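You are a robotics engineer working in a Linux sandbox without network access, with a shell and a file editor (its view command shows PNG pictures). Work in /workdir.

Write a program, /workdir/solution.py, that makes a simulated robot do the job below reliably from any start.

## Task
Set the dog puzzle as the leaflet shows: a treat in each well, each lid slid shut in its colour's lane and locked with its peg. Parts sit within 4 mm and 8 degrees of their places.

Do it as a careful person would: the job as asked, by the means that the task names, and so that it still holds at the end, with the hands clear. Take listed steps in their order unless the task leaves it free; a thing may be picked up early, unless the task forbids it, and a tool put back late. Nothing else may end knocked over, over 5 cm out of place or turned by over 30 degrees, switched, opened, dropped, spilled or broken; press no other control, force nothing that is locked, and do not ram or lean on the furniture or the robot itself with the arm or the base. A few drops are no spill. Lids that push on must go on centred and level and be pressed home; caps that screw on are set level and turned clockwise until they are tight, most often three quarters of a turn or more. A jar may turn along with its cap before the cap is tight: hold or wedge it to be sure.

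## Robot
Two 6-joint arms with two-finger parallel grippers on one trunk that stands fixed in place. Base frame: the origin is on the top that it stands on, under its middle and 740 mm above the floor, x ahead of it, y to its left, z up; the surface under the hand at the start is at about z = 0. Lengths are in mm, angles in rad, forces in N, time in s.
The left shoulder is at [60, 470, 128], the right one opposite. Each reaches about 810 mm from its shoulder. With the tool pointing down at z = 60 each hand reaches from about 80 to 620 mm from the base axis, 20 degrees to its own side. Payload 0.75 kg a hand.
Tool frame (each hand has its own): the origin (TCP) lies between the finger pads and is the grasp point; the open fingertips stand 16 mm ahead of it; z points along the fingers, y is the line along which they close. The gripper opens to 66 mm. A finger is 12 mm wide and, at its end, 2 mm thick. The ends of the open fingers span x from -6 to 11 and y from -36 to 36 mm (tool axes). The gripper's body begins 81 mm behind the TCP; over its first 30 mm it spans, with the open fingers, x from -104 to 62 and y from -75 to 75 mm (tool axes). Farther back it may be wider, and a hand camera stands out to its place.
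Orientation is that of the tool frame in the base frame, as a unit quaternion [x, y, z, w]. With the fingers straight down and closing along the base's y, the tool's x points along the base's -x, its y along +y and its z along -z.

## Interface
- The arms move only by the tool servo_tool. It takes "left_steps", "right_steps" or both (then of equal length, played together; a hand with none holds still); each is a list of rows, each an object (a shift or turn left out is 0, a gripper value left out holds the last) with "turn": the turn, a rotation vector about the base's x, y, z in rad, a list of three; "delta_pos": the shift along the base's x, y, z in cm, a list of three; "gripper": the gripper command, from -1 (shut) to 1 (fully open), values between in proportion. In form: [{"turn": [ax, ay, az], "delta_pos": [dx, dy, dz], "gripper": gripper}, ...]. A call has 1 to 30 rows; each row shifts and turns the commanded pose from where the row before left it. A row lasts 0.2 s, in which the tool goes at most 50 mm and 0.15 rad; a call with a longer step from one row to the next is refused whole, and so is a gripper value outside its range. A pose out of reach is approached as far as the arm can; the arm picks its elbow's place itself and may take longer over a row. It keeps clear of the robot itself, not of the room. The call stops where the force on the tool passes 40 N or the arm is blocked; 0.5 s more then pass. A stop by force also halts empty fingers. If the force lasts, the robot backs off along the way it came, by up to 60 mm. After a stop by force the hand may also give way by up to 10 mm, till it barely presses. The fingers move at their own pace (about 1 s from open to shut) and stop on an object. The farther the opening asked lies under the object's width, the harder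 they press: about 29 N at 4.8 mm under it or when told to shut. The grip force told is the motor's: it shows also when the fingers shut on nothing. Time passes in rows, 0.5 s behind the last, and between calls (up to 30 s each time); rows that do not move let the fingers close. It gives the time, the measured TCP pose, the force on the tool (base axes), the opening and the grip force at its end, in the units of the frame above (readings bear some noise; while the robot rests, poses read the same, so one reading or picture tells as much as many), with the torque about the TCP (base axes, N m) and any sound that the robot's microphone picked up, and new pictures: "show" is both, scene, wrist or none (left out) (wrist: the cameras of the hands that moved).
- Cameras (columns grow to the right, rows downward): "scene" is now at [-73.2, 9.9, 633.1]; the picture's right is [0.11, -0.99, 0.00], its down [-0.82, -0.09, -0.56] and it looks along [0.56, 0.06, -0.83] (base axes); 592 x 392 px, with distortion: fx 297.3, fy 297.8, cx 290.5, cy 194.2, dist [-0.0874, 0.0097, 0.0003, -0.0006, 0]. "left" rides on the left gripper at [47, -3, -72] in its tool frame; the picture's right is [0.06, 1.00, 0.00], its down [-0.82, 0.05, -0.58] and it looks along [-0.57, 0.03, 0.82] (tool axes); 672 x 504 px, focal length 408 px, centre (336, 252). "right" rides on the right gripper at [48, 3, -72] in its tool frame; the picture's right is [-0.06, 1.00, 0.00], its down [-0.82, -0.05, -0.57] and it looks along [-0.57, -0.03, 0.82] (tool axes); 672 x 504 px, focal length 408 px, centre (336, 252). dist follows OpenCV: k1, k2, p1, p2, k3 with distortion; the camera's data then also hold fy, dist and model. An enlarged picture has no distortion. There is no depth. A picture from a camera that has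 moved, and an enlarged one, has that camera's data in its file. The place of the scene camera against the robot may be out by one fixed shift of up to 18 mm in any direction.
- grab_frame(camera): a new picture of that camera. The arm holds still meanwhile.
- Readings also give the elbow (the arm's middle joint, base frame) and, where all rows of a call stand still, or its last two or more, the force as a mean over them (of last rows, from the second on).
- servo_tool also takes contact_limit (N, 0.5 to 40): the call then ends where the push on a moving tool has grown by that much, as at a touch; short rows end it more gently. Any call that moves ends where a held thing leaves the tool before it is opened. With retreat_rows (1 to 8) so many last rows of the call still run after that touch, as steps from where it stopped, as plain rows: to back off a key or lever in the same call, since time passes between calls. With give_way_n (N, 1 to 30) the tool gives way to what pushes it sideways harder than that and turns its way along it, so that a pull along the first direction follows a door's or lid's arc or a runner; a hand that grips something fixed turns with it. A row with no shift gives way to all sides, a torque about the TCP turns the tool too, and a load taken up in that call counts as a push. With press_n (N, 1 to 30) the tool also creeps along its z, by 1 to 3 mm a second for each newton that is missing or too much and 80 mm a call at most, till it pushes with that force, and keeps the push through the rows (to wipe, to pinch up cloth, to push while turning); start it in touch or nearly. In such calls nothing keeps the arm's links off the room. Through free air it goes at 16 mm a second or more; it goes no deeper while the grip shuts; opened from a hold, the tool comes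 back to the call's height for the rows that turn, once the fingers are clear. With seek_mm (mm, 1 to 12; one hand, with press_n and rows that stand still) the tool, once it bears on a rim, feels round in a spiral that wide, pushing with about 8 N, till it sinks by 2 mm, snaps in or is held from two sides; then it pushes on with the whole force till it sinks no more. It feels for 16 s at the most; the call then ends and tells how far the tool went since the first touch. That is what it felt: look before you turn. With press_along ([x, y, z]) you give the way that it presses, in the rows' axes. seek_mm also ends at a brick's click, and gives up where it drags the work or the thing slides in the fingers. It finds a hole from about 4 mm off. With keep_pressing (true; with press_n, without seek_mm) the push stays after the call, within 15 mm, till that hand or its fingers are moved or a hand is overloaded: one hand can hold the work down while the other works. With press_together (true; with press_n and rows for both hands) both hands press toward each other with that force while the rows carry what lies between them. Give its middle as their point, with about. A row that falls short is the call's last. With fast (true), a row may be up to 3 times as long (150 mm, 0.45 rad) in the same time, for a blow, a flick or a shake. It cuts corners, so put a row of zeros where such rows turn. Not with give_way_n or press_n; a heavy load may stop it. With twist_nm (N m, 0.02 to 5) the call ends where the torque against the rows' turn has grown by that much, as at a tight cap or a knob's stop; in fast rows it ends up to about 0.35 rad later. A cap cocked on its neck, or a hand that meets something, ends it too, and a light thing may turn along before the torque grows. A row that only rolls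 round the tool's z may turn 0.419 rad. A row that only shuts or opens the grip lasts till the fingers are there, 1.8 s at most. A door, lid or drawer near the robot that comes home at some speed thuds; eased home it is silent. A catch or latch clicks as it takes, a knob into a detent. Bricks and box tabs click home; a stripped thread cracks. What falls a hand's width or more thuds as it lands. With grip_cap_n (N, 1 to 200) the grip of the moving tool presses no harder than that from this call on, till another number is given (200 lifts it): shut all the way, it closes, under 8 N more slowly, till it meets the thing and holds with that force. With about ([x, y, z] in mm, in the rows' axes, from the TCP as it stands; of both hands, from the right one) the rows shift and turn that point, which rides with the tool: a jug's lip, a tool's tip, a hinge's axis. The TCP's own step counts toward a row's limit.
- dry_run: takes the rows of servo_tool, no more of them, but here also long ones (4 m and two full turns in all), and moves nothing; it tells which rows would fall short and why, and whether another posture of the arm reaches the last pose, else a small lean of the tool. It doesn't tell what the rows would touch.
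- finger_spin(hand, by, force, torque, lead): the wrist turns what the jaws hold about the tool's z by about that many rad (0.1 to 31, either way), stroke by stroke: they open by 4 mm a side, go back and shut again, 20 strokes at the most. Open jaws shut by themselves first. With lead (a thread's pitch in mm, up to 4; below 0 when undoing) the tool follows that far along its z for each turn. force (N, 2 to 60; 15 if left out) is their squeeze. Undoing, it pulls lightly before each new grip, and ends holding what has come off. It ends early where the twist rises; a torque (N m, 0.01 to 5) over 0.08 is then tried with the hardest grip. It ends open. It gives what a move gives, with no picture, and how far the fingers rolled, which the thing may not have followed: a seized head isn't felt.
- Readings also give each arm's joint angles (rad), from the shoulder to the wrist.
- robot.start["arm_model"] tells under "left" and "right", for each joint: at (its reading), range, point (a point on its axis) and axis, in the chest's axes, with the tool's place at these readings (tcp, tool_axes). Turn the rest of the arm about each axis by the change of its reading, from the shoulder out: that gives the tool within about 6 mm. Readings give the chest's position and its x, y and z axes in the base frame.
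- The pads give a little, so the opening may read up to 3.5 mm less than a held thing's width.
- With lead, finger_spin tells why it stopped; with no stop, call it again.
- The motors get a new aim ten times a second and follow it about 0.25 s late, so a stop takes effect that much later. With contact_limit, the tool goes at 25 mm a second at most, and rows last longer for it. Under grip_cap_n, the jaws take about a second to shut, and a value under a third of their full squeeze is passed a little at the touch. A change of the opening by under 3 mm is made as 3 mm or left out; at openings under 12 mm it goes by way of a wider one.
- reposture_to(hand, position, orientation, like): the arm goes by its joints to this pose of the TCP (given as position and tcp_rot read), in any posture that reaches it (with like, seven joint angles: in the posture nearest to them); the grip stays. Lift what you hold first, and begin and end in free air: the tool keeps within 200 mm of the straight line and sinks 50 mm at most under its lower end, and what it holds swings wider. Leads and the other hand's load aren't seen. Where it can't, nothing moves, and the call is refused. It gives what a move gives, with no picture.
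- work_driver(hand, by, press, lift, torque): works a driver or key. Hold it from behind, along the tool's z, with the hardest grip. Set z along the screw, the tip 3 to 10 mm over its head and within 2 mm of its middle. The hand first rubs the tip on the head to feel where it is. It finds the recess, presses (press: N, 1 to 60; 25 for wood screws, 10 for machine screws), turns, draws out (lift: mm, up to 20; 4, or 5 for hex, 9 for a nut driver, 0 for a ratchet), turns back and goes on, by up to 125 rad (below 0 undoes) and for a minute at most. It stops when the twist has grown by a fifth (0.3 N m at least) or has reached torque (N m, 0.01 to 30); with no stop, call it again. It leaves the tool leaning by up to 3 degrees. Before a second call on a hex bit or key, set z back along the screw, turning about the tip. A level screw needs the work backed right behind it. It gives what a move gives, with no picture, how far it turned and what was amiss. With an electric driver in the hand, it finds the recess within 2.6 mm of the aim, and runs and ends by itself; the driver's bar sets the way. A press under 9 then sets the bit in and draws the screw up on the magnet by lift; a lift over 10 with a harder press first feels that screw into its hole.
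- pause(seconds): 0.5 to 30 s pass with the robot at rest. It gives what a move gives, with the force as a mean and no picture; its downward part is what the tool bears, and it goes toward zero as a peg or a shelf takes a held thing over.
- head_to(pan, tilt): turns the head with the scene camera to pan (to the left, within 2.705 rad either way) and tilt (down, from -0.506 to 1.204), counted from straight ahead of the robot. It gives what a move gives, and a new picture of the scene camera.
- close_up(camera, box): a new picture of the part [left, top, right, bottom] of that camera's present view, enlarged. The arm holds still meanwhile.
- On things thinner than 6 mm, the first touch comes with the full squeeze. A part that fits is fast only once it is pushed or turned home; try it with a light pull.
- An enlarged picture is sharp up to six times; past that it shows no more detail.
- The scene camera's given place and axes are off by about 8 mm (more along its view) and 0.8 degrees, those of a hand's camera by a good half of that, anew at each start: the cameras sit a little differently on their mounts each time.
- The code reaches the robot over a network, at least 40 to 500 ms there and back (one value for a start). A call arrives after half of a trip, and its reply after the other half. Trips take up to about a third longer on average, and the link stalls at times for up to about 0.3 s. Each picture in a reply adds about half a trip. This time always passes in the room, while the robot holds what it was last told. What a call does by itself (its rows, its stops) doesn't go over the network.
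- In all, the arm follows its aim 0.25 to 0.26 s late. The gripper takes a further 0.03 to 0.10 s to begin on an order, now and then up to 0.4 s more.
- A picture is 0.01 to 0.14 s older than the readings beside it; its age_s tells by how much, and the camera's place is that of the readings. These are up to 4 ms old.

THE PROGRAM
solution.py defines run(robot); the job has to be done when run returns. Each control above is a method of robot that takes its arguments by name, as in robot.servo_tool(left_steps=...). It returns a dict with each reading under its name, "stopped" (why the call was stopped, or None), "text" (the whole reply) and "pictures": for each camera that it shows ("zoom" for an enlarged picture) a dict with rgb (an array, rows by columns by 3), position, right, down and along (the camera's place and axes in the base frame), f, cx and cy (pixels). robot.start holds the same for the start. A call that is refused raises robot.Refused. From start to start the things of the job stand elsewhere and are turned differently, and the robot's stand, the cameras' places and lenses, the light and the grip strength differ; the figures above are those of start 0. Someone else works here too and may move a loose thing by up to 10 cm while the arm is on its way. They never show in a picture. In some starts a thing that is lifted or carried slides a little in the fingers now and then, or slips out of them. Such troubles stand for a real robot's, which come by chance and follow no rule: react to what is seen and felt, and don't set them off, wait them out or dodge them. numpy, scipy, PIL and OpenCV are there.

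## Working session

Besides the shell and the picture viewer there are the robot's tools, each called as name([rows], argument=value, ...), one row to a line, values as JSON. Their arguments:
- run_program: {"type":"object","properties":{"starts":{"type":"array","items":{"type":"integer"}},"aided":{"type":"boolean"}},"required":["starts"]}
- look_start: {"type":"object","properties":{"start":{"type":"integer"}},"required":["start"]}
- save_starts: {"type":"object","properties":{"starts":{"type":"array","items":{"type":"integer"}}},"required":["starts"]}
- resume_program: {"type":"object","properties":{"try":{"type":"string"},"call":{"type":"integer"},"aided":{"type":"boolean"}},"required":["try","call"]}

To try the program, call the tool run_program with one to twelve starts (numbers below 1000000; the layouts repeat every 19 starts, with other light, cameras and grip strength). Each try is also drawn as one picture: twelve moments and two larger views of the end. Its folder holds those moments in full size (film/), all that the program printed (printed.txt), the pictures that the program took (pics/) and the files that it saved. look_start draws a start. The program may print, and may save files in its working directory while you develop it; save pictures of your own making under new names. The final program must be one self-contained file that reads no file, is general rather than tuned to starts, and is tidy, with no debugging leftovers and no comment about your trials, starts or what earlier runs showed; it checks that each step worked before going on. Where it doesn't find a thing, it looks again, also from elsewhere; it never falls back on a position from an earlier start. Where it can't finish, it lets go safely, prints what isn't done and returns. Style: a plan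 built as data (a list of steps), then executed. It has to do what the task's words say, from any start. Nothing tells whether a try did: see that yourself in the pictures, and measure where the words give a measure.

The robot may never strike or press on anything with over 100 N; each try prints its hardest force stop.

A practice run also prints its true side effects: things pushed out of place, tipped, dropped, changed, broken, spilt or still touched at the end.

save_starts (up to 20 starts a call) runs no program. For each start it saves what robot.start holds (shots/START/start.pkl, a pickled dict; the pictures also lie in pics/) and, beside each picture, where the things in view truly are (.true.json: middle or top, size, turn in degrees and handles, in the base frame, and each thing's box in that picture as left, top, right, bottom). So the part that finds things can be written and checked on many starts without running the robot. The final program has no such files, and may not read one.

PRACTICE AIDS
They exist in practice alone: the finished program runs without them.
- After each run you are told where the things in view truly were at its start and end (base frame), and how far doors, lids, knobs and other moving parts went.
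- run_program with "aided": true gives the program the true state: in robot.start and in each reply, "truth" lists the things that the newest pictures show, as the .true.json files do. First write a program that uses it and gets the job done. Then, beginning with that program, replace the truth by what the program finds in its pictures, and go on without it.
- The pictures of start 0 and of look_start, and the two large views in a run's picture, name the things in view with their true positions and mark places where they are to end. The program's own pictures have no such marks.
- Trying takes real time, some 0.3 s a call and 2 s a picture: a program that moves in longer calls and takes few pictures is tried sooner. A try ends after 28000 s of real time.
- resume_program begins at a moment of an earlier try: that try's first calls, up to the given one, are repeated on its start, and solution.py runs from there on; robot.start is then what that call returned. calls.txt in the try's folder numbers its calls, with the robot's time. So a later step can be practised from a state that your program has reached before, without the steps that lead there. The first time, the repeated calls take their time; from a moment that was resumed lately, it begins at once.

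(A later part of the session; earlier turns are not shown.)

```bash
cd /workdir; cat src/20_models.py src/30_vision.py
```

```text
# ---------------------------------------------------------------- the things

OTHER, RED, BLUE, YELLOW, GREEN, BROWN, WOOD, DARK = range(8)
COLOUR_NAMES = {RED: "red", BLUE: "blue", YELLOW: "yellow", GREEN: "green"}

# The board's frame lies under its middle: x runs across the lanes, y from the dots to the wells.
LANE_X = {RED: -112.5, BLUE: -37.5, YELLOW: 37.5, GREEN: 112.5}
BOARD_HALF = np.array([156.0, 92.0])
DECK_Z, RAIL_Z, LIP_Z = 30.2, 37.7, 42.0
LANE_HALF, GAP_HALF = 26.3, 20.1
DOT_Y, RAIL_Y, HOLE_Y, LIP_Y, WELL_Y, WALL_Y = -78.0, -74.0, -0.95, 21.9, 48.1, 80.0
DOT_RADIUS, WELL_RADIUS = 7.85, 18.95
WELL_FLOOR_Z, HOLE_FLOOR_Z, DISH_Z = 8.0, 6.0, 4.0
LID_SHUT_Y, LID_LAID_Y = 50.0, -20.0


def ellipse(a, b, count=32):
    angles = np.arange(count) * 2 * np.pi / count
    return np.c_[a * np.cos(angles), b * np.sin(angles)]


def peg_section(colour, grow=0.0):
    """The outline of a peg as it stands in the board, grown by a margin."""
    if colour == RED:
        return ellipse(12.0 + grow, 12.0 + grow)
    if colour == GREEN:
        return ellipse(15.4 + grow, 8.5 + grow)
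    sides, across, first = (4, 11.0, np.pi / 4) if colour == BLUE else (6, 11.5, np.pi / 6)
    angles = first + np.arange(sides) * 2 * np.pi / sides
    return np.c_[np.cos(angles), np.sin(angles)] * (across + grow) / np.cos(np.pi / sides)


def plate_section(grow=0.0):
    x, y, cut = 25.0 + grow, 30.0 + grow, 3.9
    quarter = np.array([[x, y - cut], [x - cut, y]])
    return np.vstack([quarter * signs for signs in grid([1, -1], [1, -1])])


def prism(section, low, high, bevels):
    """The corners of an upright convex piece with bevelled lower and upper rims."""
    levels = [(low, -bevels[0]), (low + bevels[0], 0.0), (high - bevels[1], 0.0), (high, -bevels[1])]
    return np.vstack([np.pad(section(grow), ((0, 0), (0, 1)), constant_values=z) for z, grow in levels])


def disc(radius):
    return lambda grow: ellipse(radius + grow, radius + grow)


@dataclass(eq=False)
class Shape:
    """A part as a union of convex pieces; its frame lies in the middle of its underside."""
    kind: str
    colour: int
    pieces: list
    height: float
    symmetry: int           # equal positions per full turn; 0 for a round part

    @property
    def corners(self):
        return np.vstack(self.pieces)

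    @property
    def middle(self):
        return np.array([0, 0, self.height / 2])

    def __str__(self):
        return f"{COLOUR_NAMES.get(self.colour, 'dog')} {self.kind}"


PLATE_HEIGHT, KNOB_RADIUS = 6.6, 10.8
TREAT = Shape("treat", BROWN, [prism(disc(12.9), 0, 16, (2.0, 2.0))], 16.0, 0)
LIDS = {colour: Shape("lid", colour, [prism(plate_section, 0, PLATE_HEIGHT, (0.8, 0.9)),
                                      prism(disc(KNOB_RADIUS), PLATE_HEIGHT, 31, (0.0, 2.0))], 31.0, 2)
        for colour in LANE_X}
PEGS = {colour: Shape("peg", colour, [prism(lambda grow, c=colour: peg_section(c, grow), 0, 52, (1.8, 2.2))],
                      52.0, symmetry)
        for colour, symmetry in {RED: 0, BLUE: 4, YELLOW: 6, GREEN: 2}.items()}

HOLE, RIM, RAIL, DOT = range(4)


class BoardModel:
    """Points along the board's edges, and the boxes that can hide them."""

    def __init__(self):
        self.samples, boxes = [], [[[-BOARD_HALF[0], WALL_Y, DECK_Z], [*BOARD_HALF, LIP_Z]]]
        for colour, x in LANE_X.items():
            self.ring(peg_section(colour, 0.47) + [x, HOLE_Y], DECK_Z, HOLE, 3.0)
            self.ring(ellipse(WELL_RADIUS, WELL_RADIUS) + [x, WELL_Y], DECK_Z, HOLE, 4.0)
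            self.ring(ellipse(DOT_RADIUS, DOT_RADIUS, 16) + [x, DOT_Y], DECK_Z, DOT, 3.0)
            self.line([x - GAP_HALF, WALL_Y, LIP_Z], [x + GAP_HALF, WALL_Y, LIP_Z], RAIL)
        lanes, (right, back) = np.array(list(LANE_X.values())), BOARD_HALF
        for half, low, high, front, rear in ((LANE_HALF, DECK_Z, RAIL_Z, RAIL_Y, LIP_Y),
                                             (GAP_HALF, RAIL_Z, LIP_Z, LIP_Y, WALL_Y)):
            for a, b in zip(np.r_[-right, lanes + half], np.r_[lanes - half, right]):
                self.line([a, rear, high], [a, front, high], RIM if a == -right else RAIL)
                self.line([a, front, high], [b, front, high], RAIL)
                self.line([b, front, high], [b, rear, high], RIM if b == right else RAIL)
                boxes.append([[a, front, low], [b, WALL_Y, high]])
        self.line([right, back, LIP_Z], [-right, back, LIP_Z], RIM)
        self.line([6 - right, -back - 0.2, DECK_Z], [right - 6, -back - 0.2, DECK_Z], RIM)
        self.points, self.tangents, self.kinds = (np.concatenate(column) for column in zip(*self.samples))
        self.boxes = np.array(boxes)

    def line(self, start, end, kind, spacing=6.0):
        run = np.subtract(end, start)
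        count = max(1, round(norm(run) / spacing))
        self.samples.append((start + (np.arange(count)[:, None] + 0.5) / count * run,
                             np.tile(unit(run), (count, 1)), np.full(count, kind)))

    def ring(self, outline, z, kind, spacing):
        for start, end in zip(outline, np.roll(outline, -1, 0)):
            self.line(np.r_[start, z], np.r_[end, z], kind, spacing)

    def outline(self, view, pose):
        """The edge points that a camera sees when the board lies at pose in its frame."""
        rays = inverse(pose)[:3, 3] - self.points
        rays[np.abs(rays) < 1e-6] = 1e-6
        enter = (self.boxes[None, :, 0] + 0.05 - self.points[:, None]) / rays[:, None]
        leave = (self.boxes[None, :, 1] - 0.05 - self.points[:, None]) / rays[:, None]
        hidden = np.maximum(enter, leave).min(2) > np.maximum(np.minimum(enter, leave).max(2), 0)
        seen = ~hidden.any(1)
        return self.points[seen], self.tangents[seen], self.kinds[seen]


BOARD = BoardModel()


# ---------------------------------------------------------------- pictures

# Colour classes after grey balance: hue range in degrees and least saturation.
HUES = {RED: (-20, 11, 0.33), BROWN: (11, 26, 0.33), WOOD: (26, 50, 0.25), YELLOW: (39.5, 68, 0.48),
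        GREEN: (75, 145, 0.25), BLUE: (200, 240, 0.27)}


def grey_of(picture):
    """A camera's colour cast, taken from the grey table that fills most of its picture."""
    height, width = picture["rgb"].shape[:2]
    pixels = picture["rgb"][height // 8:-height // 8:2, width // 5:-width // 5:2].reshape(-1, 3).astype(float)
    tint = pixels / np.maximum(pixels.mean(1, keepdims=True), 1)
    lit, grey = (pixels.max(1) > 60) & (pixels.max(1) < 200), np.ones(3)
    for tolerance in (0.17, 0.08):
        near = lit & (np.abs(tint - grey).max(1) < tolerance)
        if near.sum() > 300:
            grey = np.median(tint[near], 0)
    return grey


class View:
    """An undistorted, colour-balanced picture with its pixels sorted into colour classes."""

    def __init__(self, picture, grey):
        rgb = np.asarray(picture["rgb"], np.float32)
        self.focal, self.centre = picture["f"], np.array([picture["cx"], picture["cy"]]) - 0.5
        if np.any(picture.get("dist", 0)):
            lens = np.array([[self.focal, 0, self.centre[0]], [0, picture["fy"], self.centre[1]], [0, 0, 1]])
            ideal = lens.copy()
            ideal[1, 1] = self.focal
            rgb = cv2.undistort(rgb, lens, np.asarray(picture["dist"], float), None, ideal)
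        self.size = np.array(rgb.shape[1::-1])
        self.read = shift(*picture["position"])
        self.read[:3, :3] = Rotation.from_matrix(np.c_[picture["right"], picture["down"], picture["along"]]).as_matrix()
        self.image = cv2.GaussianBlur(rgb / grey.astype(np.float32), (0, 0), 0.7)
        hue, saturation, value = np.moveaxis(cv2.cvtColor(self.image, cv2.COLOR_RGB2HSV), -1, 0)
        hue = (hue + 60) % 360 - 60
        self.labels = np.where(value < 62, DARK, OTHER).astype(np.uint8)
        for colour, (low, high, least) in HUES.items():
            self.labels[(hue > low) & (hue <= high) & (saturation > least) & (saturation * value > 16)] = colour
        self.hidden = np.zeros(self.labels.shape, np.uint8)
        self.contrast = None

    def project(self, points):
        return points[..., :2] / np.maximum(points[..., 2:], 5.0) * self.focal + self.centre

    def ray(self, pixels):
        flat = (np.asarray(pixels, float) - self.centre) / self.focal
        return np.concatenate([flat, np.ones(flat.shape[:-1] + (1,))], -1)

    def on_level(self, camera, pixels, height):
        """Where the pixels' rays meet a level plane, for a camera at this pose."""
        rays = self.ray(pixels) @ camera[:3, :3].T
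        return camera[:3, 3] + rays * ((height - camera[2, 3]) / np.minimum(rays[..., 2], -0.05))[..., None]

    def lookup(self, layer, pixels):
        index = np.clip(np.rint(pixels).astype(int), 0, self.size - 1)
        return layer[index[..., 1], index[..., 0]]

    def shows(self, pixels, margin=4):
        return ((pixels > margin) & (pixels < self.size - margin - 1)).all(-1) & (self.lookup(self.hidden, pixels) == 0)

    def polygons(self, pieces, pose):
        """The silhouette of each convex piece that lies in front of the camera."""
        placed = [transform(pose, piece) for piece in pieces]
        return [cv2.convexHull(self.project(piece).astype(np.float32))[:, 0]
                for piece in placed if piece[:, 2].max() > 20]

    def mask(self, pieces, pose, grow=0):
        mask = np.zeros(self.labels.shape, np.uint8)
        for polygon in self.polygons(pieces, pose):
            cv2.fillConvexPoly(mask, np.rint(polygon * 8).astype(np.int32), 1, shift=3)
        return cv2.dilate(mask, np.ones((2 * grow + 1,) * 2, np.uint8)) if grow else mask

    def hide(self, pieces, pose, grow=3):
        self.hidden |= self.mask(pieces, pose, grow)

    def edges(self, pose, points, tangents):
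        """Pixels, pixel tangents and outward normals of model edge points."""
        pixels = self.project(transform(pose, points))
        along = unit(self.project(transform(pose, points + 0.1 * tangents)) - pixels)
        return pixels, along, along[:, ::-1] * [-1, 1]

    def find_edges(self, pixels, along, normals, radius, rate):
        """Looks along each normal for the best step in colour; gives its offset and whether there is one.

        rate(steps, inner, outer) weighs each candidate by its step and the classes on its two sides.
        """
        offsets = np.arange(-radius - 3, radius + 3.1, 0.5)
        track = pixels[:, None] + offsets[:, None] * normals[:, None]
        profile = sum(cv2.remap(self.image, (track + side * along[:, None]).astype(np.float32), None,
                                cv2.INTER_LINEAR, borderMode=cv2.BORDER_REPLICATE) for side in (-1.2, 0, 1.2)) / 3
        labels = self.lookup(self.labels, track)
        steps = profile[:, 6:-4] - profile[:, 4:-6]
        strength = norm(steps)
        peak = np.zeros(strength.shape, bool)
        peak[:, 1:-1] = (strength[:, 1:-1] >= strength[:, :-2]) & (strength[:, 1:-1] > strength[:, 2:])
        offsets = offsets[5:-5]
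        contrast = strength / (profile[:, 5:-5].mean(2) + 25)
        score = np.sqrt(contrast) * (contrast > 0.04) * peak * rate(steps, labels[:, :-10], labels[:, 10:])
        score *= self.shows(track[:, 5:-5], 2) * np.exp(-0.5 * (offsets / radius) ** 2)
        rows, best = np.arange(len(pixels)), score.argmax(1).clip(1, len(offsets) - 2)
        before, at, after = (strength[rows, best + k] for k in (-1, 0, 1))
        fraction = np.clip(0.5 * (before - after) / np.minimum(before - 2 * at + after, -1e-6), -1, 1)
        return offsets[best] + 0.5 * fraction, score[rows, best] > 0


@dataclass
class Fit:
    """A model's pose in the camera's frame."""
    pose: np.ndarray
    information: np.ndarray     # of a small motion in the model's frame, from the picture alone
    matched: int
    expected: int

    @property
    def share(self):
        return self.matched / max(self.expected, 1)


def adjoint(pose):
    """Turns a small motion given in pose's frame into the same motion given in the outer frame."""
    matrix = np.kron(np.eye(2), pose[:3, :3])
    matrix[3:, :3] = np.cross(pose[:3, 3], pose[:3, :3].T).T
    return matrix


@dataclass
class Prior:
    """An expected pose, with the covariance of a small motion in the model's frame."""
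    pose: np.ndarray
    covariance: np.ndarray


def spread(turns, shifts, frame=np.eye(4)):
    """The covariance of independent turns about and shifts along the axes of a frame."""
    carry = adjoint(frame)
    return carry @ np.diag(np.r_[np.ones(3) * turns, np.ones(3) * shifts] ** 2) @ carry.T


def fit_edges(view, outline, rater, pose, prior, radii):
    """Moves a model until its edges lie on the picture's, looking ever nearer to them."""
    pull = np.linalg.inv(prior.covariance)
    for radius in radii:
        points, tangents, kinds = outline(view, pose)
        pixels, along, normals = view.edges(pose, points, tangents)
        shown = view.shows(pixels) & (transform(pose, points)[:, 2] > 20)
        if shown.sum() < 8:
            return Fit(pose, np.zeros((6, 6)), 0, 0)
        offsets, found = view.find_edges(pixels[shown], along[shown], normals[shown], radius, rater(kinds[shown]))
        points, pixels, normals = (column[shown][found] for column in (points, pixels, normals))
        goals = (pixels * normals).sum(1) + offsets[found]
        for scale in np.array([0.6, 0.35, 0.25]) * radius:
            placed = transform(pose, points)
            errors = goals - (view.project(placed) * normals).sum(1)
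            slope = np.c_[normals, -(normals * placed[:, :2]).sum(1) / placed[:, 2]] * view.focal / placed[:, 2:]
            slope = slope @ pose[:3, :3]
            jacobian = np.c_[np.cross(points, slope), slope]
            weights = 1 / (1 + (errors / scale) ** 2) ** 2 / max(1.3, 0.3 * radius) ** 2
            information = jacobian.T @ (jacobian * weights[:, None])
            gradient = jacobian.T @ (weights * errors) + pull @ to_vector(inverse(pose) @ prior.pose)
            pose = pose @ from_vector(np.linalg.solve(information + pull, gradient))
    return Fit(pose, information, int((np.abs(errors) < 1.0).sum()), int(shown.sum()))


def board_rater(kinds):
    kinds = kinds[:, None]

    def rate(steps, inner, outer):
        wood_in, wood_out = np.isin(inner, (WOOD, BROWN)), np.isin(outer, (WOOD, BROWN))
        hole = wood_out & (wood_in | (inner == DARK)) & (steps.sum(2) > 0)
        dot = wood_out & (inner >= RED) & (inner <= GREEN)
        return np.select([kinds == HOLE, kinds == DOT, kinds == RIM], [hole, dot, wood_in], wood_in & wood_out)
    return rate


def board_contrast(view):
    """Half-size maps of how well each pixel suits each kind of board edge, in 12 directions."""
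    if view.contrast is None:
        wood = cv2.morphologyEx(np.isin(view.labels, (WOOD, BROWN)).astype(np.float32), cv2.MORPH_CLOSE, np.ones((3, 3)))
        inside = cv2.erode(np.maximum(wood, view.labels == DARK) * (view.hidden == 0), np.ones((5, 5)))
        inside *= cv2.dilate(wood, np.ones((9, 9)))
        angles = np.arange(12)[:, None, None] * np.pi / 6
        slopes = []
        for layer, weight in ((np.log(view.image.mean(2) + 15), inside), (wood, view.hidden == 0)):
            smooth = cv2.GaussianBlur(layer, (0, 0), 1.0)
            du, dv = (cv2.pyrDown(cv2.GaussianBlur(cv2.Sobel(smooth, -1, *order) * weight, (0, 0), 1.5))
                      for order in ((1, 0), (0, 1)))
            slopes.append((du * np.cos(angles) + dv * np.sin(angles)).astype(np.float32))
        light, wooden = slopes
        view.contrast = np.stack([np.clip(2 * light, -1, 1), np.clip(-wooden, -0.5, 0.5),
                                  np.clip(2 * np.abs(light), 0, 0.4), np.clip(wooden, -1, 1)])
    return view.contrast


def search_board(view, poses, reach, keep):
    """Slides each trial pose over the picture by up to reach pixels; gives the best matches."""
    half = reach // 2
    maps = np.pad(board_contrast(view), ((0, 0), (0, 0), (2 * half,) * 2, (2 * half,) * 2))
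    windows = np.lib.stride_tricks.sliding_window_view(maps, (2 * half + 1,) * 2, (2, 3))
    results = []
    for pose in poses:
        points, tangents, kinds = BOARD.outline(view, pose)
        pixels, _, normals = view.edges(pose, points, tangents)
        near = ((pixels > 2 - reach) & (pixels < view.size + reach - 4)).all(1) & (transform(pose, points)[:, 2] > 20)
        if near.sum() < 20:
            continue
        u, v = np.rint(pixels[near] / 2).astype(int).T + half
        bins = np.rint(np.arctan2(normals[near, 1], normals[near, 0]) * 6 / np.pi).astype(int) % 12
        votes = windows[kinds[near], bins, v, u].sum(0)
        slide = 2.0 * (np.array(np.unravel_index(votes.argmax(), votes.shape))[::-1] - half)
        middle = pixels[near].mean(0)
        swing = np.cross(unit(view.ray(middle)), unit(view.ray(middle + slide)))
        results.append((votes.max(), from_vector(np.r_[swing, 0, 0, 0]) @ pose))
    return [pose for _, pose in sorted(results, key=lambda result: -result[0])[:keep]]


def fit_board(view, prior, poses, reach, keep=3):
    """The best fit of the board that starts from one of the trial poses."""
    fits = [fit_edges(view, BOARD.outline, board_rater, pose, prior, (12, 9, 6, 4, 3, 2))
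            for pose in search_board(view, poses, reach, keep)]
    return max(fits, key=lambda fit: fit.matched - 0.3 * fit.expected, default=Fit(prior.pose, np.zeros((6, 6)), 0, 0))


def part_outline(shape):
    """A function that gives points along a part's silhouette, as BoardModel.outline does."""
    def outline(view, pose):
        points, tangents, polygons = [], [], []
        for piece in shape.pieces:
            pixels = view.project(transform(pose, piece)).astype(np.float32)
            order = cv2.convexHull(pixels, clockwise=True, returnPoints=False)[:, 0]
            loop = np.r_[order, order[0]]
            lengths = np.r_[0, np.cumsum(norm(np.diff(pixels[loop], axis=0)))]
            marks = np.arange(0.5, lengths[-1], max(2.0, lengths[-1] / 160))
            side = np.searchsorted(lengths, marks) - 1
            runs = piece[loop[side + 1]] - piece[loop[side]]
            points.append(piece[loop[side]] + runs * ((marks - lengths[side]) / np.diff(lengths)[side])[:, None])
            tangents.append(unit(runs))
            polygons.append(pixels[order])
        for i, own in enumerate(points):
            pixels = view.project(transform(pose, own))
            for polygon in polygons[:i] + polygons[i + 1:]:
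                free = np.array([cv2.pointPolygonTest(polygon, tuple(pixel), True) < -2 for pixel in pixels], bool)
                points[i], tangents[i], pixels = points[i][free], tangents[i][free], pixels[free]
        points = np.vstack(points)
        return points, np.vstack(tangents), np.full(len(points), shape.colour)
    return outline


def part_rater(kinds):
    kinds = kinds[:, None]
    return lambda steps, inner, outer: (inner == kinds) & (outer != kinds)


def fit_part(view, shape, pose, prior, radii=(10, 7, 5, 3, 2, 2)):
    return fit_edges(view, part_outline(shape), part_rater, pose, prior, radii)
```

```bash
cd /workdir; cat dev/lib.py dev/logs.py dev/mont.py dev/hook.py dev/exp_cal.py; cat dev/ov.txt | head -80
```

```text
import sys,glob,types,numpy as np
sys.path.insert(0,'/workdir/dev')
from logs import load
from mont import mont
exec(compile(''.join(open(f).read() for f in sorted(glob.glob('/workdir/src/*.py'))),'/tmp/all.py','exec'))
open('/tmp/all.py','w').write(''.join(open(f).read() for f in sorted(glob.glob('/workdir/src/*.py'))))
np.set_printoptions(precision=2,suppress=True,linewidth=200)
def truth_pose(t): return shift(*t['centre'][:2],t['foot_top_z'][0])@turn(2,t['yaw']*DEG)
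def find(o,n): 
    r=[t for t in o['truth'] if n in t['name']];return r[0] if r else None
def draw(view,outline,pose,im=None,col=(0,255,0)):
    im=np.clip(view.image,0,255).astype(np.uint8).copy() if im is None else im
    P=outline(view,pose)[0];px=view.project(transform(pose,P))
    for u,k in zip(px,view.shows(px)):
        if np.abs(u).max()<3000: cv2.circle(im,tuple(np.rint(u).astype(int).tolist()),1,col if k else (255,0,255),-1)
    return im
import pickle,cv2,glob,numpy as np
def load(pat):
    path=sorted(glob.glob(f'/workdir/runs/{pat}*/log.pkl'))[-1]
    L=pickle.load(open(path,'rb'))
    for n,k,o in L:
        if o:
            for p in o['pictures'].values():
                if p['rgb'].ndim<3: p['rgb']=cv2.imdecode(p['rgb'],1)
    return L
import sys,numpy as np
from PIL import Image
def mont(files,out,cols=3,scale=1.0):
    ims=[Image.open(f).convert('RGB') if isinstance(f,str) else Image.fromarray(f) for f in files]
    ims=[i.resize((int(i.width*scale),int(i.height*scale)),Image.LANCZOS) for i in ims]
    w=max(i.width for i in ims);h=max(i.height for i in ims)
    rows=(len(ims)+cols-1)//cols
    M=Image.new('RGB',(w*cols,h*rows))
    for k,i in enumerate(ims): M.paste(i,((k%cols)*w,(k//cols)*h))
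    M.save(out)
if __name__=='__main__':
    mont(sys.argv[4:],sys.argv[1],int(sys.argv[2]),float(sys.argv[3]))


# ================= dev hook =================
import pickle as _pk, time as _time, traceback as _tb
LOG = []
def note(kind, **data):
    LOG.append((kind, data, None))
class _Logged:
    def __init__(s, r):
        s._r = r; s.Refused = r.Refused; s.start = r.start; s._log('start', {}, r.start)
    def _log(s, name, k, o):
        o = dict(o)
        o['pictures'] = {c: dict(p, rgb=cv2.imencode('.png', np.asarray(p['rgb']), [cv2.IMWRITE_PNG_COMPRESSION, 1])[1]) for c, p in o.get('pictures', {}).items()}
        LOG.append((name, k, o))
    def __getattr__(s, name):
        def call(**k):
            o = getattr(s._r, name)(**k); s._log(name, k, o); return o
        return call
_run = run
def run(robot):
    try:
        _run(_Logged(robot))
    except Exception:
        print('CRASH', _tb.format_exc())
    finally:
        _pk.dump(LOG, open('log.pkl', 'wb'))
class A:
    def __init__(s,robot,side):
        s.r=robot;s.side=side;s.k=Kinematics(robot.start['arm_model'][side],robot.start['chest position']);s.o=robot.start;s.aim=s.pose()
    def pose(s):
        T=shift(*s.o[s.side+'_position']);T[:3,:3]=Rotation.from_quat(s.o[s.side+'_tcp_rot']).as_matrix();return T
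    def play(s,poses,g=None,**k):
        rows=[]
        for p in poses:
            d=difference(p,s.aim);n=int(max(norm(d[:3])/.13,norm(d[3:])/40))+1
            rows+=[dict(turn=list(d[:3]/n),delta_pos=list(d[3:]/n/10),**({} if g is None else {'gripper':g}))]*n;s.aim=p
        for i in range(0,len(rows),30):
            s.o=s.r.servo_tool(**{s.side+'_steps':rows[i:i+30]},**(k if i+30>=len(rows) else {}))
            if s.o['stopped']: print('STOP',s.o['stopped']);s.aim=s.pose();break
    def go(s,T,**k):
        a,b=s.k.joints(s.aim),s.k.joints(T);n=int(np.abs(a-b).max()/.07)+2;t=np.linspace(0,1,n)[1:]
        P=s.k.tool(a+t[:,None]*(b-a));P[:,2,3]=np.maximum(P[:,2,3],s.aim[2,3]+t*(T[2,3]-s.aim[2,3]));s.play(list(P),**k)
def run(robot):
    arms={h:A(robot,h) for h in ('left','right')}
    park={h:shift(330,450*sg,260)@tool_down(0) for h,sg in (('left',1),('right',-1))}
    for h in arms: arms[h].go(park[h])
    o=robot.head_to(pan=0.08,tilt=1.06)
    tr=o['truth']+robot.start['truth'];rng=np.random.default_rng(1)
    def thing(n): return [t for t in tr if n in t['name']][0]
    b=thing('board')
    def zoom(pt,half):
        p=o['pictures']['scene'];d=np.array(pt)-p['position'];u=p['cx']+p['f']*d@p['right']/(d@p['along']);v=p['cy']+p['f']*d@p['down']/(d@p['along'])
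        return robot.close_up(camera='scene',box=[int(max(0,u-half*1.5)),int(max(0,v-half)),int(min(592,u+half*1.5)),int(min(392,v+half))])
    zoom(b['centre'],70)
    for n in ('red sl','blue sl','yellow sl','green sl','round','square','six','oval','dish'): zoom(thing(n)['centre'],30)
    for h,a in arms.items():
        n=0
        for tries in range(3000):
            b=[t for t in a.o['truth'] if 'board' in t['name']] or [b];b=b[0]
            yaw=rng.uniform(-np.pi,np.pi);lean=rng.uniform(-20,35)*DEG;z=rng.uniform(125,210)
            T=shift(*(np.array(b['centre'][:2])+rng.uniform(-220,220,2)),z)@tool_down(yaw,lean)
            c=transform(T,[47,0,-72]);d=T[:3,:3]@[-.45,0,.89];hit=c+d*(30-c[2])/d[2]
            q=a.k.joints(T)
            if norm(hit[:2]-b['centre'][:2])>75 or a.k.span(T)>585 or (q<a.k.limits[:,0]+.25).any() or (q>a.k.limits[:,1]-.25).any() or q[4]<.5: continue
            if T[0,3]>thing('leaflet')['centre'][0]-200 or min(norm(T[:2,3]),norm(transform(T,[0,0,-150])[:2]))<210 or d[2]>-.62: continue
            a.go(T,show='wrist');n+=1
            if n==14: break
        print(h,n)
        a.go(shift(280,a.k.shoulder[1]*.5,200)@tool_down(0))
        a.go(park[h],show='wrist')
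    a=arms['right']
    for yaw,g in ((0,1),(np.pi/2,1),(np.pi/2,-.25),(0,-.25)):
        a.go(shift(300,-60,250)@tool_down(yaw,-.35*(yaw==0)),g=g);a.play([a.aim],g=g,show='wrist');zoom(transform(a.pose(),[0,0,-60]),85)
    a.go(park['right'],g=1)
    a=arms['left']
    for n in ('green sl','oval','square'):
        t=thing(n);a.go(shift(*t['centre'][:2],105)@tool_down(-.6),show='wrist')
    a.go(park['left'])
== 0 [0.2, -0.1, 128.0] [0.113, 0.974] [-73.2   9.9 633.1] 297.3 (392, 592, 3) 407.5 [325.9, 137.4, 246.7] [331.0, -121.4, 220.9]
    blue sliding lid [135.0, 270.0, 16.0] [50.0, 60.0, 31.0] -102.0 0 [0.0, 31.0]
    dog puzzle board [366.0, -55.0, 21.0] [312.0, 184.0, 42.0] -100.0 0 [0.0, 42.0]
    dog treat [376.0, -308.0, 12.0] [26.0, 26.0, 16.0] -124.0 0 [4.0, 20.0]
    dog treat [343.0, -358.0, 12.0] [26.0, 26.0, 16.0] -124.0 0 [4.0, 20.0]
    dog treat [426.0, -341.0, 12.0] [26.0, 26.0, 16.0] -124.0 0 [4.0, 20.0]
    dog treat [392.0, -391.0, 12.0] [26.0, 26.0, 16.0] -124.0 0 [4.0, 20.0]
    green sliding lid [194.0, 104.0, 16.0] [50.0, 60.0, 31.0] 29.0 0 [0.0, 31.0]
    leaflet [646.0, 12.0, 133.0] [420.0, 193.0, 265.0] -97.0 0 [0.0, 265.0]
    oval peg [386.0, 209.0, 26.0] [31.0, 17.0, 52.0] -101.0 0 [0.0, 52.0]
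    red sliding lid [547.0, 329.0, 16.0] [50.0, 60.0, 31.0] 119.0 0 [0.0, 31.0]
    round peg [95.0, -77.0, 26.0] [24.0, 24.0, 52.0] -64.0 0 [0.0, 52.0]
    six-sided peg [135.0, -152.0, 26.0] [23.0, 27.0, 52.0] 75.0 0 [0.0, 52.0]
    square peg [296.0, 231.0, 26.0] [22.0, 22.0, 52.0] -22.0 0 [0.0, 52.0]
    treat dish [384.0, -349.0, 4.0] [140.0, 140.0, 8.0] -124.0 0 [0.0, 8.0]
    yellow sliding lid [178.0, -65.0, 16.0] [50.0, 60.0, 31.0] -33.0 0 [0.0, 31.0]
== 1 [0.1, 0.0, 128.0] [0.246, 1.143] [-90.4  17.4 619.5] 272.4 (392, 592, 3) 407.5 [298.8, 293.8, 310.2] [394.8, -469.8, 202.3]
    blue sliding lid [384.0, 376.0, 16.0] [50.0, 60.0, 31.0] -124.0 0 [0.0, 31.0]
    dog puzzle board [325.0, 127.0, 21.0] [312.0, 184.0, 42.0] -89.0 0 [0.0, 42.0]
    dog treat [333.0, -144.0, 12.0] [26.0, 26.0, 16.0] -59.0 0 [4.0, 20.0]
    dog treat [364.0, -196.0, 12.0] [26.0, 26.0, 16.0] -59.0 0 [4.0, 20.0]
    dog treat [385.0, -113.0, 12.0] [26.0, 26.0, 16.0] -59.0 0 [4.0, 20.0]
    dog treat [415.0, -165.0, 12.0] [26.0, 26.0, 16.0] -59.0 0 [4.0, 20.0]
    green sliding lid [439.0, 488.0, 16.0] [50.0, 60.0, 31.0] -81.0 0 [0.0, 31.0]
    leaflet [569.0, 204.0, 133.0] [420.0, 193.0, 265.0] -96.0 0 [0.0, 265.0]
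    oval peg [217.0, 528.0, 26.0] [31.0, 17.0, 52.0] 107.0 0 [0.0, 52.0]
    red sliding lid [207.0, 349.0, 16.0] [50.0, 60.0, 31.0] 61.0 0 [0.0, 31.0]
    round peg [148.0, -213.0, 26.0] [24.0, 24.0, 52.0] 40.0 0 [0.0, 52.0]
    six-sided peg [436.0, -288.0, 26.0] [23.0, 27.0, 52.0] 102.0 0 [0.0, 52.0]
    square peg [311.0, 399.0, 26.0] [22.0, 22.0, 52.0] 78.0 0 [0.0, 52.0]
    treat dish [374.0, -155.0, 4.0] [140.0, 140.0, 8.0] -59.0 0 [0.0, 8.0]
    yellow sliding lid [133.0, 172.0, 16.0] [50.0, 60.0, 31.0] 20.0 0 [0.0, 31.0]
== 2 [0.1, -0.0, 128.0] [0.113, 0.967] [-72.7   9.9 633.7] 284.8 (392, 592, 3) 407.5 [413.3, 295.7, 222.6] [274.7, -85.8, 277.3]
    blue sliding lid [568.0, 229.0, 16.0] [50.0, 60.0, 31.0] -64.0 0 [0.0, 31.0]
    dog puzzle board [251.0, -2.0, 21.0] [312.0, 184.0, 42.0] -15.0 0 [0.0, 42.0]
    dog treat [377.0, -257.0, 12.0] [26.0, 26.0, 16.0] -97.0 0 [4.0, 20.0]
    dog treat [370.0, -317.0, 12.0] [26.0, 26.0, 16.0] -97.0 0 [4.0, 20.0]
    dog treat [437.0, -264.0, 12.0] [26.0, 26.0, 16.0] -97.0 0 [4.0, 20.0]
    dog treat [430.0, -324.0, 12.0] [26.0, 26.0, 16.0] -97.0 0 [4.0, 20.0]
    green sliding lid [375.0, 186.0, 16.0] [50.0, 60.0, 31.0] 24.0 0 [0.0, 31.0]
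    leaflet [637.0, -56.0, 133.0] [420.0, 193.0, 265.0] -100.0 0 [0.0, 265.0]
    oval peg [444.0, 243.0, 26.0] [31.0, 17.0, 52.0] -144.0 0 [0.0, 52.0]
    red sliding lid [303.0, 280.0, 16.0] [50.0, 60.0, 31.0] -100.0 0 [0.0, 31.0]
    round peg [160.0, -174.0, 26.0] [24.0, 24.0, 52.0] 167.0 0 [0.0, 52.0]
    six-sided peg [298.0, -176.0, 26.0] [23.0, 27.0, 52.0] -93.0 0 [0.0, 52.0]
    square peg [334.0, 350.0, 26.0] [22.0, 22.0, 52.0] -115.0 0 [0.0, 52.0]
    treat dish [403.0, -291.0, 4.0] [140.0, 140.0, 8.0] -97.0 0 [0.0, 8.0]
    yellow sliding lid [137.0, 274.0, 16.0] [50.0, 60.0, 31.0] -4.0 0 [0.0, 31.0]
== 3 [0.1, 0.2, 128.1] [0.175, 1.134] [-88.4  12.6 620.2] 297.8 (392, 592, 3) 407.5 [320.4, 147.4, 220.9] [326.4, -132.0, 220.7]
    blue sliding lid [291.0, 490.0, 16.0] [50.0, 60.0, 31.0] 17.0 0 [0.0, 31.0]
    dog puzzle board [348.0, 52.0, 21.0] [312.0, 184.0, 42.0] -87.0 0 [0.0, 42.0]
    dog treat [326.0, -209.0, 12.0] [26.0, 26.0, 16.0] -74.0 0 [4.0, 20.0]
    dog treat [342.0, -266.0, 12.0] [26.0, 26.0, 16.0] -74.0 0 [4.0, 20.0]
    dog treat [383.0, -192.0, 12.0] [26.0, 26.0, 16.0] -74.0 0 [4.0, 20.0]
    dog treat [400.0, -250.0, 12.0] [26.0, 26.0, 16.0] -74.0 0 [4.0, 20.0]
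    green sliding lid [173.0, 270.0, 16.0] [50.0, 60.0, 31.0] -108.0 0 [0.0, 31.0]
    leaflet [650.0, -13.0, 133.0] [420.0, 193.0, 265.0] -94.0 0 [0.0, 265.0]
    oval peg [177.0, -1.0, 26.0] [31.0, 17.0, 52.0] 75.0 0 [0.0, 52.0]
    red sliding lid [508.0, 308.0, 16.0] [50.0, 60.0, 31.0] 82.0 0 [0.0, 31.0]
    round peg [188.0, -115.0, 26.0] [24.0, 24.0, 52.0] 54.0 0 [0.0, 52.0]
    six-sided peg [484.0, -149.0, 26.0] [23.0, 27.0, 52.0] 50.0 0 [0.0, 52.0]
    square peg [192.0, 170.0, 26.0] [22.0, 22.0, 52.0] -125.0 0 [0.0, 52.0]
    treat dish [363.0, -229.0, 4.0] [140.0, 140.0, 8.0] -74.0 0 [0.0, 8.0]
    yellow sliding lid [171.0, 85.0, 16.0] [50.0, 60.0, 31.0] -154.0 0 [0.0, 31.0]
== 4 [0.1, -0.1, 128.0] [0.246, 1.03] [-80.   20.1 628.3] 328.4 (392, 592, 3) 407.5 [302.4, 184.8, 288.2] [342.6, -77.8, 220.7]
    blue sliding lid [322.0, 263.0, 16.0] [50.0, 60.0, 31.0] -164.0 0 [0.0, 31.0]
    dog puzzle board [354.0, 22.0, 21.0] [312.0, 184.0, 42.0] -15.0 0 [0.0, 42.0]
    dog treat [285.0, -238.0, 12.0] [26.0, 26.0, 16.0] -86.0 0 [4.0, 20.0]
    dog treat [290.0, -298.0, 12.0] [26.0, 26.0, 16.0] -86.0 0 [4.0, 20.0]
    dog treat [345.0, -233.0, 12.0] [26.0, 26.0, 16.0] -86.0 0 [4.0, 20.0]
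    dog treat [349.0, -293.0, 12.0] [26.0, 26.0, 16.0] -86.0 0 [4.0, 20.0]
    green sliding lid [487.0, 266.0, 16.0] [50.0, 60.0, 31.0] 137.0 0 [0.0, 31.0]
    leaflet [660.0, 152.0, 133.0] [420.0, 193.0, 265.0] -91.0 0 [0.0, 265.0]
    oval peg [258.0, 242.0, 26.0] [31.0, 17.0, 52.0] -169.0 0 [0.0, 52.0]
    red sliding lid [412.0, 428.0, 16.0] [50.0, 60.0, 31.0] -179.0 0 [0.0, 31.0]
    round peg [439.0, -208.0, 26.0] [24.0, 24.0, 52.0] -114.0 0 [0.0, 52.0]
    six-sided peg [47.0, -108.0, 26.0] [23.0, 27.0, 52.0] -42.0 0 [0.0, 52.0]
    square peg [242.0, 414.0, 26.0] [22.0, 22.0, 52.0] 80.0 0 [0.0, 52.0]
    treat dish [317.0, -266.0, 4.0] [140.0, 140.0, 8.0] -86.0 0 [0.0, 8.0]
    yellow sliding lid [302.0, 397.0, 16.0] [50.0, 60.0, 31.0] -5.0 0 [0.0, 31.0]
```

```bash
cd /workdir; cat dev/cal1.py dev/cal2.py dev/cal3.py dev/fing1.py dev/parts1.py; ls runs/006_start6 runs/006_start6/film runs/006_start6/pics | head -80; head -20 runs/006_start6/calls.txt
```

```text
from lib import *
import pickle,time
out={}
for name in ('006_start6','006_start3','003_start0'):
    L=load(name);st=L[0][2];b=find(st,'board')
    for h in ('left','right'):
        g=grey_of(st['pictures'][h]);rows=[];ims=[]
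        for n,k,o in L:
            if h not in o['pictures']: continue
            b=find(o,'board') or b;B=truth_pose(b);v=View(o['pictures'][h],g);t0=time.time()
            hit=v.on_level(v.read,v.centre-[0,60],DECK_Z)
            poses=[inverse(v.read)@about(hit,turn(2,a*DEG)@shift(z=z))@B for a in range(-15,16,3) for z in(-10,10)]
            P=inverse(v.read)@B
            f=fit_board(v,Prior(P,spread(.1,20,inverse(P))),poses,90)
            C=B@inverse(f.pose);d=difference(C,v.read)
            print(name,h,f.matched,round(f.share,2),d[:3]/DEG,d[3:],round(time.time()-t0,2))
            if f.matched>130 and f.share>.45: rows.append(dict(read=v.read,cam=C,fit=f.pose,info=f.information,B=B,o={a:c for a,c in o.items() if a!='pictures'}))
        out[name,h]=(rows,st['arm_model'][h])
pickle.dump(out,open('cal.pkl','wb'))
from lib import *
import pickle
from scipy.optimize import least_squares
D=pickle.load(open('cal.pkl','rb'))
def tool_of(o,h):
    T=shift(*o[h+'_position']);T[:3,:3]=Rotation.from_quat(o[h+'_tcp_rot']).as_matrix();return T
def grav(k,q):
    F=k.frames(q);ax=[2,1,1,2,1,2]
    masses=[(transform(F[1],k.upper/2),.8),(transform(F[2],[0,0,150]),.85),(transform(F[5],[-10,0,80]),.8)]
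    tau=np.zeros(6)
    for j in range(6):
        for i,(c,m) in enumerate(masses):
            if j<=(1,2,5)[i]: tau[j]+=np.cross(c-F[j][:3,3],[0,0,-9.81*m/1000])@F[j][:3,ax[j]]
    return tau
for (name,h),(rows,model) in D.items():
    if len(rows)<8: continue
    k=Kinematics(model,[0,0,128]);Ts=[tool_of(r['o'],h) for r in rows]
    E=np.array([to_vector(inverse(T)@r['read']) for T,r in zip(Ts,rows)]);E0=from_vector(np.median(E,0))
    Q=[k.joints(r['read']@inverse(E0)) for r in rows];G=[grav(k,q) for q in Q]
    print('==',name,h,len(rows),'E',E.mean(0).round(4),E.std(0))
    for mode in ('off','off+flex','off+flex+play'):
        def res(x,raw=False):
            out=[]
            for r,q,g in zip(rows,Q,G):
                dq=x[:6]*DEG
                if 'flex' in mode: dq=dq+x[18:24]*DEG*g/np.array([1,5,3,.3,.3,.1])
                if 'play' in mode: dq=dq+x[24:30]*DEG*np.tanh(g/np.array([1,.3,.3,.03,.03,.01]))
                C=from_vector(np.r_[x[6:9]*DEG,x[9:12]])@k.tool(q+dq)@from_vector(np.r_[x[12:15]*DEG,x[15:18]])@E0
                d=difference(r['cam']@inverse(E0),C@inverse(E0));out.append(np.r_[d[:3]/DEG,d[3:]])
            if raw: return np.array(out)
            return np.r_[(np.array(out)/[.15,.15,.15,.6,.6,.6]).ravel(),x/np.r_[[3]*6,.2,.2,.5,1,1,1,[.5]*3,[4]*3,[1.5]*12]]
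        s=least_squares(res,np.zeros(30),loss='soft_l1');r=res(s.x,True)
        print(mode,'rms',r.std(0),'\n  dq',s.x[:6],'base',s.x[6:12],'eye',s.x[12:18],'\n  flex',s.x[18:24],'play',s.x[24:30])
from lib import *
import pickle
from scipy.optimize import least_squares
D=pickle.load(open('cal.pkl','rb'))
def tool_of(o,h):
    T=shift(*o[h+'_position']);T[:3,:3]=Rotation.from_quat(o[h+'_tcp_rot']).as_matrix();return T
def grav(k,q):
    F=k.frames(q);ax=[2,1,1,2,1,2]
    masses=[(transform(F[1],k.upper/2),.8),(transform(F[2],[0,0,150]),.85),(transform(F[5],[-10,0,80]),.8)]
    tau=np.zeros(6)
    for j in range(6):
        for i,(c,m) in enumerate(masses):
            if j<=(1,2,5)[i]: tau[j]+=np.cross(c-F[j][:3,3],[0,0,-9.81*m/1000])@F[j][:3,ax[j]]
    return tau
for (name,h),(rows,model) in D.items():
    if len(rows)<8: continue
    k=Kinematics(model,[0,0,128]);Ts=[tool_of(r['o'],h) for r in rows]
    E=np.array([to_vector(inverse(T)@r['read']) for T,r in zip(Ts,rows)]);E0=from_vector(np.median(E,0))
    Q=[k.joints(moved(T,difference(r['read']@inverse(E0),T)*[1,1,1,0,0,0])) for T,r in zip(Ts,rows)];G=[grav(k,q) for q in Q]
    print('==',name,h,len(rows),'E',E.mean(0).round(4),E.std(0))
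    for mode in ('off',):
        def res(x,raw=False):
            out=[]
            for r,q,g in zip(rows,Q,G):
                dq=x[:6]*DEG
                if 'flex' in mode: dq=dq+x[18:24]*DEG*g/np.array([1,5,3,.3,.3,.1])
                if 'play' in mode: dq=dq+x[24:30]*DEG*np.tanh(g/np.array([1,.3,.3,.03,.03,.01]))
                C=from_vector(np.r_[x[6:9]*DEG,x[9:12]])@k.tool(q+dq)@from_vector(np.r_[x[12:15]*DEG,x[15:18]])@E0
                d=difference(r['cam']@inverse(E0),C@inverse(E0));out.append(np.r_[d[:3]/DEG,d[3:]])
            if raw: return np.array(out)
            return np.r_[(np.array(out)/[.15,.15,.15,.6,.6,.6]).ravel(),x/np.r_[[3]*6,.2,.2,.5,1,1,1,[.5]*3,[4]*3,[1.5]*12]]
        s=least_squares(res,np.zeros(30),loss='soft_l1');r=res(s.x,True)
        print(mode,'rms',r.std(0),'\n  dq',s.x[:6],'base',s.x[6:12],'eye',s.x[12:18],'\n  flex',s.x[18:24],'play',s.x[24:30])
from lib import *
from scipy.optimize import least_squares
En={'left':[-0.49,-0.46,1.46,47.4,-2.85,-71.7],'right':[-0.47,-0.5,1.57,47.7,3.2,-71.8]}
eyes={('006_start6','left'):[0.18,0.41,0.01,-2.93,-3.24,1.74],('006_start6','right'):[0,-0.11,0.06,-3.4,0,-0.8],('006_start3','left'):[0.03,0.11,0.01,-1.33,1.53,-2.98],('006_start3','right'):[0.35,-0.25,-0.05,5.85,-2.96,-6.91],('003_start0','right'):[-0.2,0.24,0.04,5.23,6.01,0.23]}
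V=[];E0=[]
for i,((name,h),e) in enumerate(eyes.items()):
    L=load(name);st=L[0][2];g=grey_of(st['pictures'][h]);seen={}
    T=np.eye(4);T[:3,:3]=np.array(st['arm_model'][h]['tool_axes']).T;T[:3,3]=st[h+'_position']
    Eg=inverse(T)@View(st['pictures'][h],g).read;print(to_vector(Eg).round(4).tolist())
    E0.append(from_vector(np.r_[np.array(e[:3])*DEG,e[3:]])@Eg)
    for n,k,o in L:
        w=o.get(h+'_gripper_width')
        if h in o['pictures'] and w>5 and seen.get(round(w),0)<3: seen[round(w)]=seen.get(round(w),0)+1;V.append((i,w,View(o['pictures'][h],g)))
def model(p,w):
    zt,x0,x1,t,a0,a1,b,gap,toe=p;P=[];D=[]
    for s in(1,-1):
        y=w/2+gap
        c=[[x1+a1*30,y+t+b*30,zt-30],[x1,y+t,zt],[x1,y,zt],[x0,y,zt],[x0-a0*30,y+toe*30,zt-30]];c=np.array(c)*[1,s,1]
        if s<0:c=c[::-1]
        for a,bb,n in zip(c,c[1:],(20,2,10,20) if s>0 else (20,10,2,20)):
            f=(np.arange(n)+1)/(n+1);P.append(a+f[:,None]*(bb-a));D.append(np.tile(unit(bb-a),(n,1)))
    return np.vstack(P),np.vstack(D)
def rate(steps,inner,outer): return (np.isin(inner,(DARK,OTHER))&(outer!=DARK)&(steps.sum(2)>0))
p=np.array([16,-4,8,1.8,.25,.35,.3,0,0.]);X=np.zeros((5,6))
for R in (25,15,10,6,4,3,2):
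    M=[]
    for i,w,v in V:
        T=inverse(from_vector(X[i])@E0[i]);px,al,n=v.edges(T,*model(p,w))
        off,ok=v.find_edges(px,al,n,R,rate);M.append((ok,px+n*off[:,None],n))
    def res(z):
        out=[(z[9:].reshape(5,6)/[.003,.003,.006,.6,1.5,.6]).ravel(),[(z[5]-.35)/.1]]
        for (i,w,v),(ok,q,n) in zip(V,M):
            T=inverse(from_vector(z[9+6*i:15+6*i])@E0[i]);out.append(((v.project(transform(T,model(z[:9],w)[0]))-q)*n).sum(1)[ok])
        return np.concatenate(out)
    s=least_squares(res,np.r_[p,X.ravel()],loss='cauchy',f_scale=max(1,R/4),x_scale='jac');p=s.x[:9];X=s.x[9:].reshape(5,6)
    print(R,p.round(3).tolist(),np.median(np.abs(s.fun)).round(2),np.mean([m[0].mean() for m in M]).round(2))
print(X*[57,57,57,1,1,1])
from lib import *
import pickle
from scipy.optimize import least_squares
D=pickle.load(open('cal.pkl','rb'))
names={'red sl':LIDS[RED],'blue sl':LIDS[BLUE],'yellow sl':LIDS[YELLOW],'green sl':LIDS[GREEN],'round':PEGS[RED],'square':PEGS[BLUE],'six':PEGS[YELLOW],'oval':PEGS[GREEN],'dog treat':TREAT}
def finger(w):
    return [np.array([[x,s*y,16-b] for b in(0,62) for x in(-1.65-.35*b,8.4+.2*b) for y in(w/2+.097*b,w/2+1.65+.44*b)]) for s in(1,-1)]
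En={'left':[-.4897,-.4615,1.4595,47.4,-2.8,-71.7],'right':[-.468,-.498,1.574,47.7,3,-71.8]}
def mk(kind,colour,p):
    if kind=='lid':
        def sec(g):
            x,y,c=p[0]+g,p[1]+g,p[2];q=np.array([[x,y-c],[x-c,y]]);return np.vstack([q*s for s in grid([1,-1],[1,-1])])
        return Shape(kind,colour,[prism(sec,0,p[3],(p[4],p[5])),prism(disc(p[6]),p[3],p[8],(0.,p[7]))],31,2)
    if kind=='treat': return Shape(kind,colour,[prism(disc(p[0]),0,p[1],(p[2],p[3]))],16,0)
    return Shape(kind,colour,[prism(lambda g:peg_section(colour,g+p[0])*[1+p[4]*(colour==GREEN),1],0,p[1],(p[2],p[3]))],52,0)
obs={}
for name in ('006_start6','006_start3'):
    L=load(name);st=L[0][2]
    for h in('left','right'):
        g=grey_of(st['pictures'][h]);cams={r['o']['t']:r['cam'] for r in D[name,h][0]}
        for n,k,o in L:
            if h not in o['pictures'] or o['t'] not in cams: continue
            v=View(o['pictures'][h],g);C=cams[o['t']];v.hidden|=cv2.dilate(cv2.morphologyEx((v.labels==DARK).astype(np.uint8),cv2.MORPH_OPEN,np.ones((15,15))),np.ones((9,9)))
            for ti,t in enumerate(st['truth']):
                s=[s for k,s in names.items() if k in t['name']]
                if not s: continue
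                s=s[0];P=inverse(C)@truth_pose(t)
                if P[2,3]<50 or P[2,3]>330 or not v.shows(v.project(P[:3,3])): continue
                f=fit_part(v,s,P,Prior(P,spread([.002,.002,.03],[2,2,.3])))
                if f.share>.55 and f.expected>40: obs.setdefault((s.kind,s.colour if s.kind=='peg' else 0),[]).append((v,s,f.pose))
for (kind,col),O in obs.items():
    p=np.array({'lid':[25,30,3,6.5,1,1,11,2,31.],'treat':[13,16,2,2.],'peg':[0,52,1.5,1.5,0.]}[kind]);p0=p.copy();poses=[o[2] for o in O];n_=len(p)
    for R in(4,3,3,2,2,2):
        rows=[];rhs=[]
        for i,((v,s,P0),P) in enumerate(zip(O,poses)):
            sh=mk(kind,s.colour,p);pts,tan,kk=part_outline(sh)(v,P);px,al,nn=v.edges(P,pts,tan);off,ok=v.find_edges(px,al,nn,R,part_rater(kk));ok&=v.shows(px)
            which=np.argmin([np.abs((v.project(transform(P,pc))@nn.T).max(0)-(px*nn).sum(1)) for pc in sh.pieces],0)
            def sup(p,P): return np.array([(v.project(transform(P,pc))@nn.T).max(0) for pc in mk(kind,s.colour,p).pieces])[which,np.arange(len(nn))]
            b=sup(p,P);J=np.zeros((len(b),n_+3*len(O)))
            for j in range(n_): J[:,j]=(sup(p+np.eye(n_)[j]*.01,P)-b)/.01
            for j in range(3): J[:,n_+3*i+j]=(sup(p,P@from_vector(np.eye(6)[2+j]*.001))-b)/.001
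            w=ok/(1+(off/(R/4))**2);rows.append(J*w[:,None]);rhs.append(off*w)
        A=np.vstack(rows);y=np.concatenate(rhs);reg=np.eye(A.shape[1])*1
        d=np.linalg.lstsq(np.vstack([A,reg]),np.r_[y,p0-p,np.zeros(3*len(O))],rcond=None)[0];p=p+d[:n_]
        poses=[P@from_vector(np.r_[0,0,d[n_+3*i:n_+3*i+3],0]) for i,P in enumerate(poses)]
    print(kind,col,len(O),p,np.median(np.abs(y[y!=0])).round(2),(y!=0).mean().round(2))
runs/006_start6:
calls.txt
film
film.png
log.pkl
pics
printed.txt
solution.py

runs/006_start6/film:
00_0s.png
01_17s.png
02_33s.png
03_55s.png
04_75s.png
05_96s.png
06_110s.png
07_131s.png
08_163s.png
09_198s.png
10_223s.png
11_250s.png

runs/006_start6/pics:
000_left.json
000_left.png
000_right.json
000_right.png
000_scene.json
000_scene.png
004_scene.json
004_scene.png
005_zoom.json
005_zoom.png
006_zoom.json
006_zoom.png
007_zoom.json
007_zoom.png
008_zoom.json
008_zoom.png
009_zoom.json
009_zoom.png
010_zoom.json
010_zoom.png
011_zoom.json
011_zoom.png
012_zoom.json
012_zoom.png
013_zoom.json
013_zoom.png
014_zoom.json
014_zoom.png
015_left.json
015_left.png
017_left.json
017_left.png
020_left.json
020_left.png
021_left.json
021_left.png
022_left.json
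022_left.png
026_left.json
026_left.png
029_left.json
029_left.png
030_left.json
030_left.png
032_left.json
032_left.png
036_left.json
036_left.png
037_left.json
037_left.png
039_left.json
039_left.png
041_left.json
041_left.png
044_left.json
044_left.png
1 3.4 s servo_tool
2 6.6 s servo_tool
3 8.0 s head_to
4 8.4 s close_up
5 8.9 s close_up
6 9.3 s close_up
7 9.8 s close_up
8 10.2 s close_up
9 10.7 s close_up
10 11.1 s close_up
11 11.6 s close_up
12 12.0 s close_up
13 12.5 s close_up
14 16.6 s servo_tool
15 19.0 s servo_tool
16 26.0 s servo_tool
17 27.4 s servo_tool
18 29.7 s servo_tool
19 33.2 s servo_tool
20 40.2 s servo_tool
```

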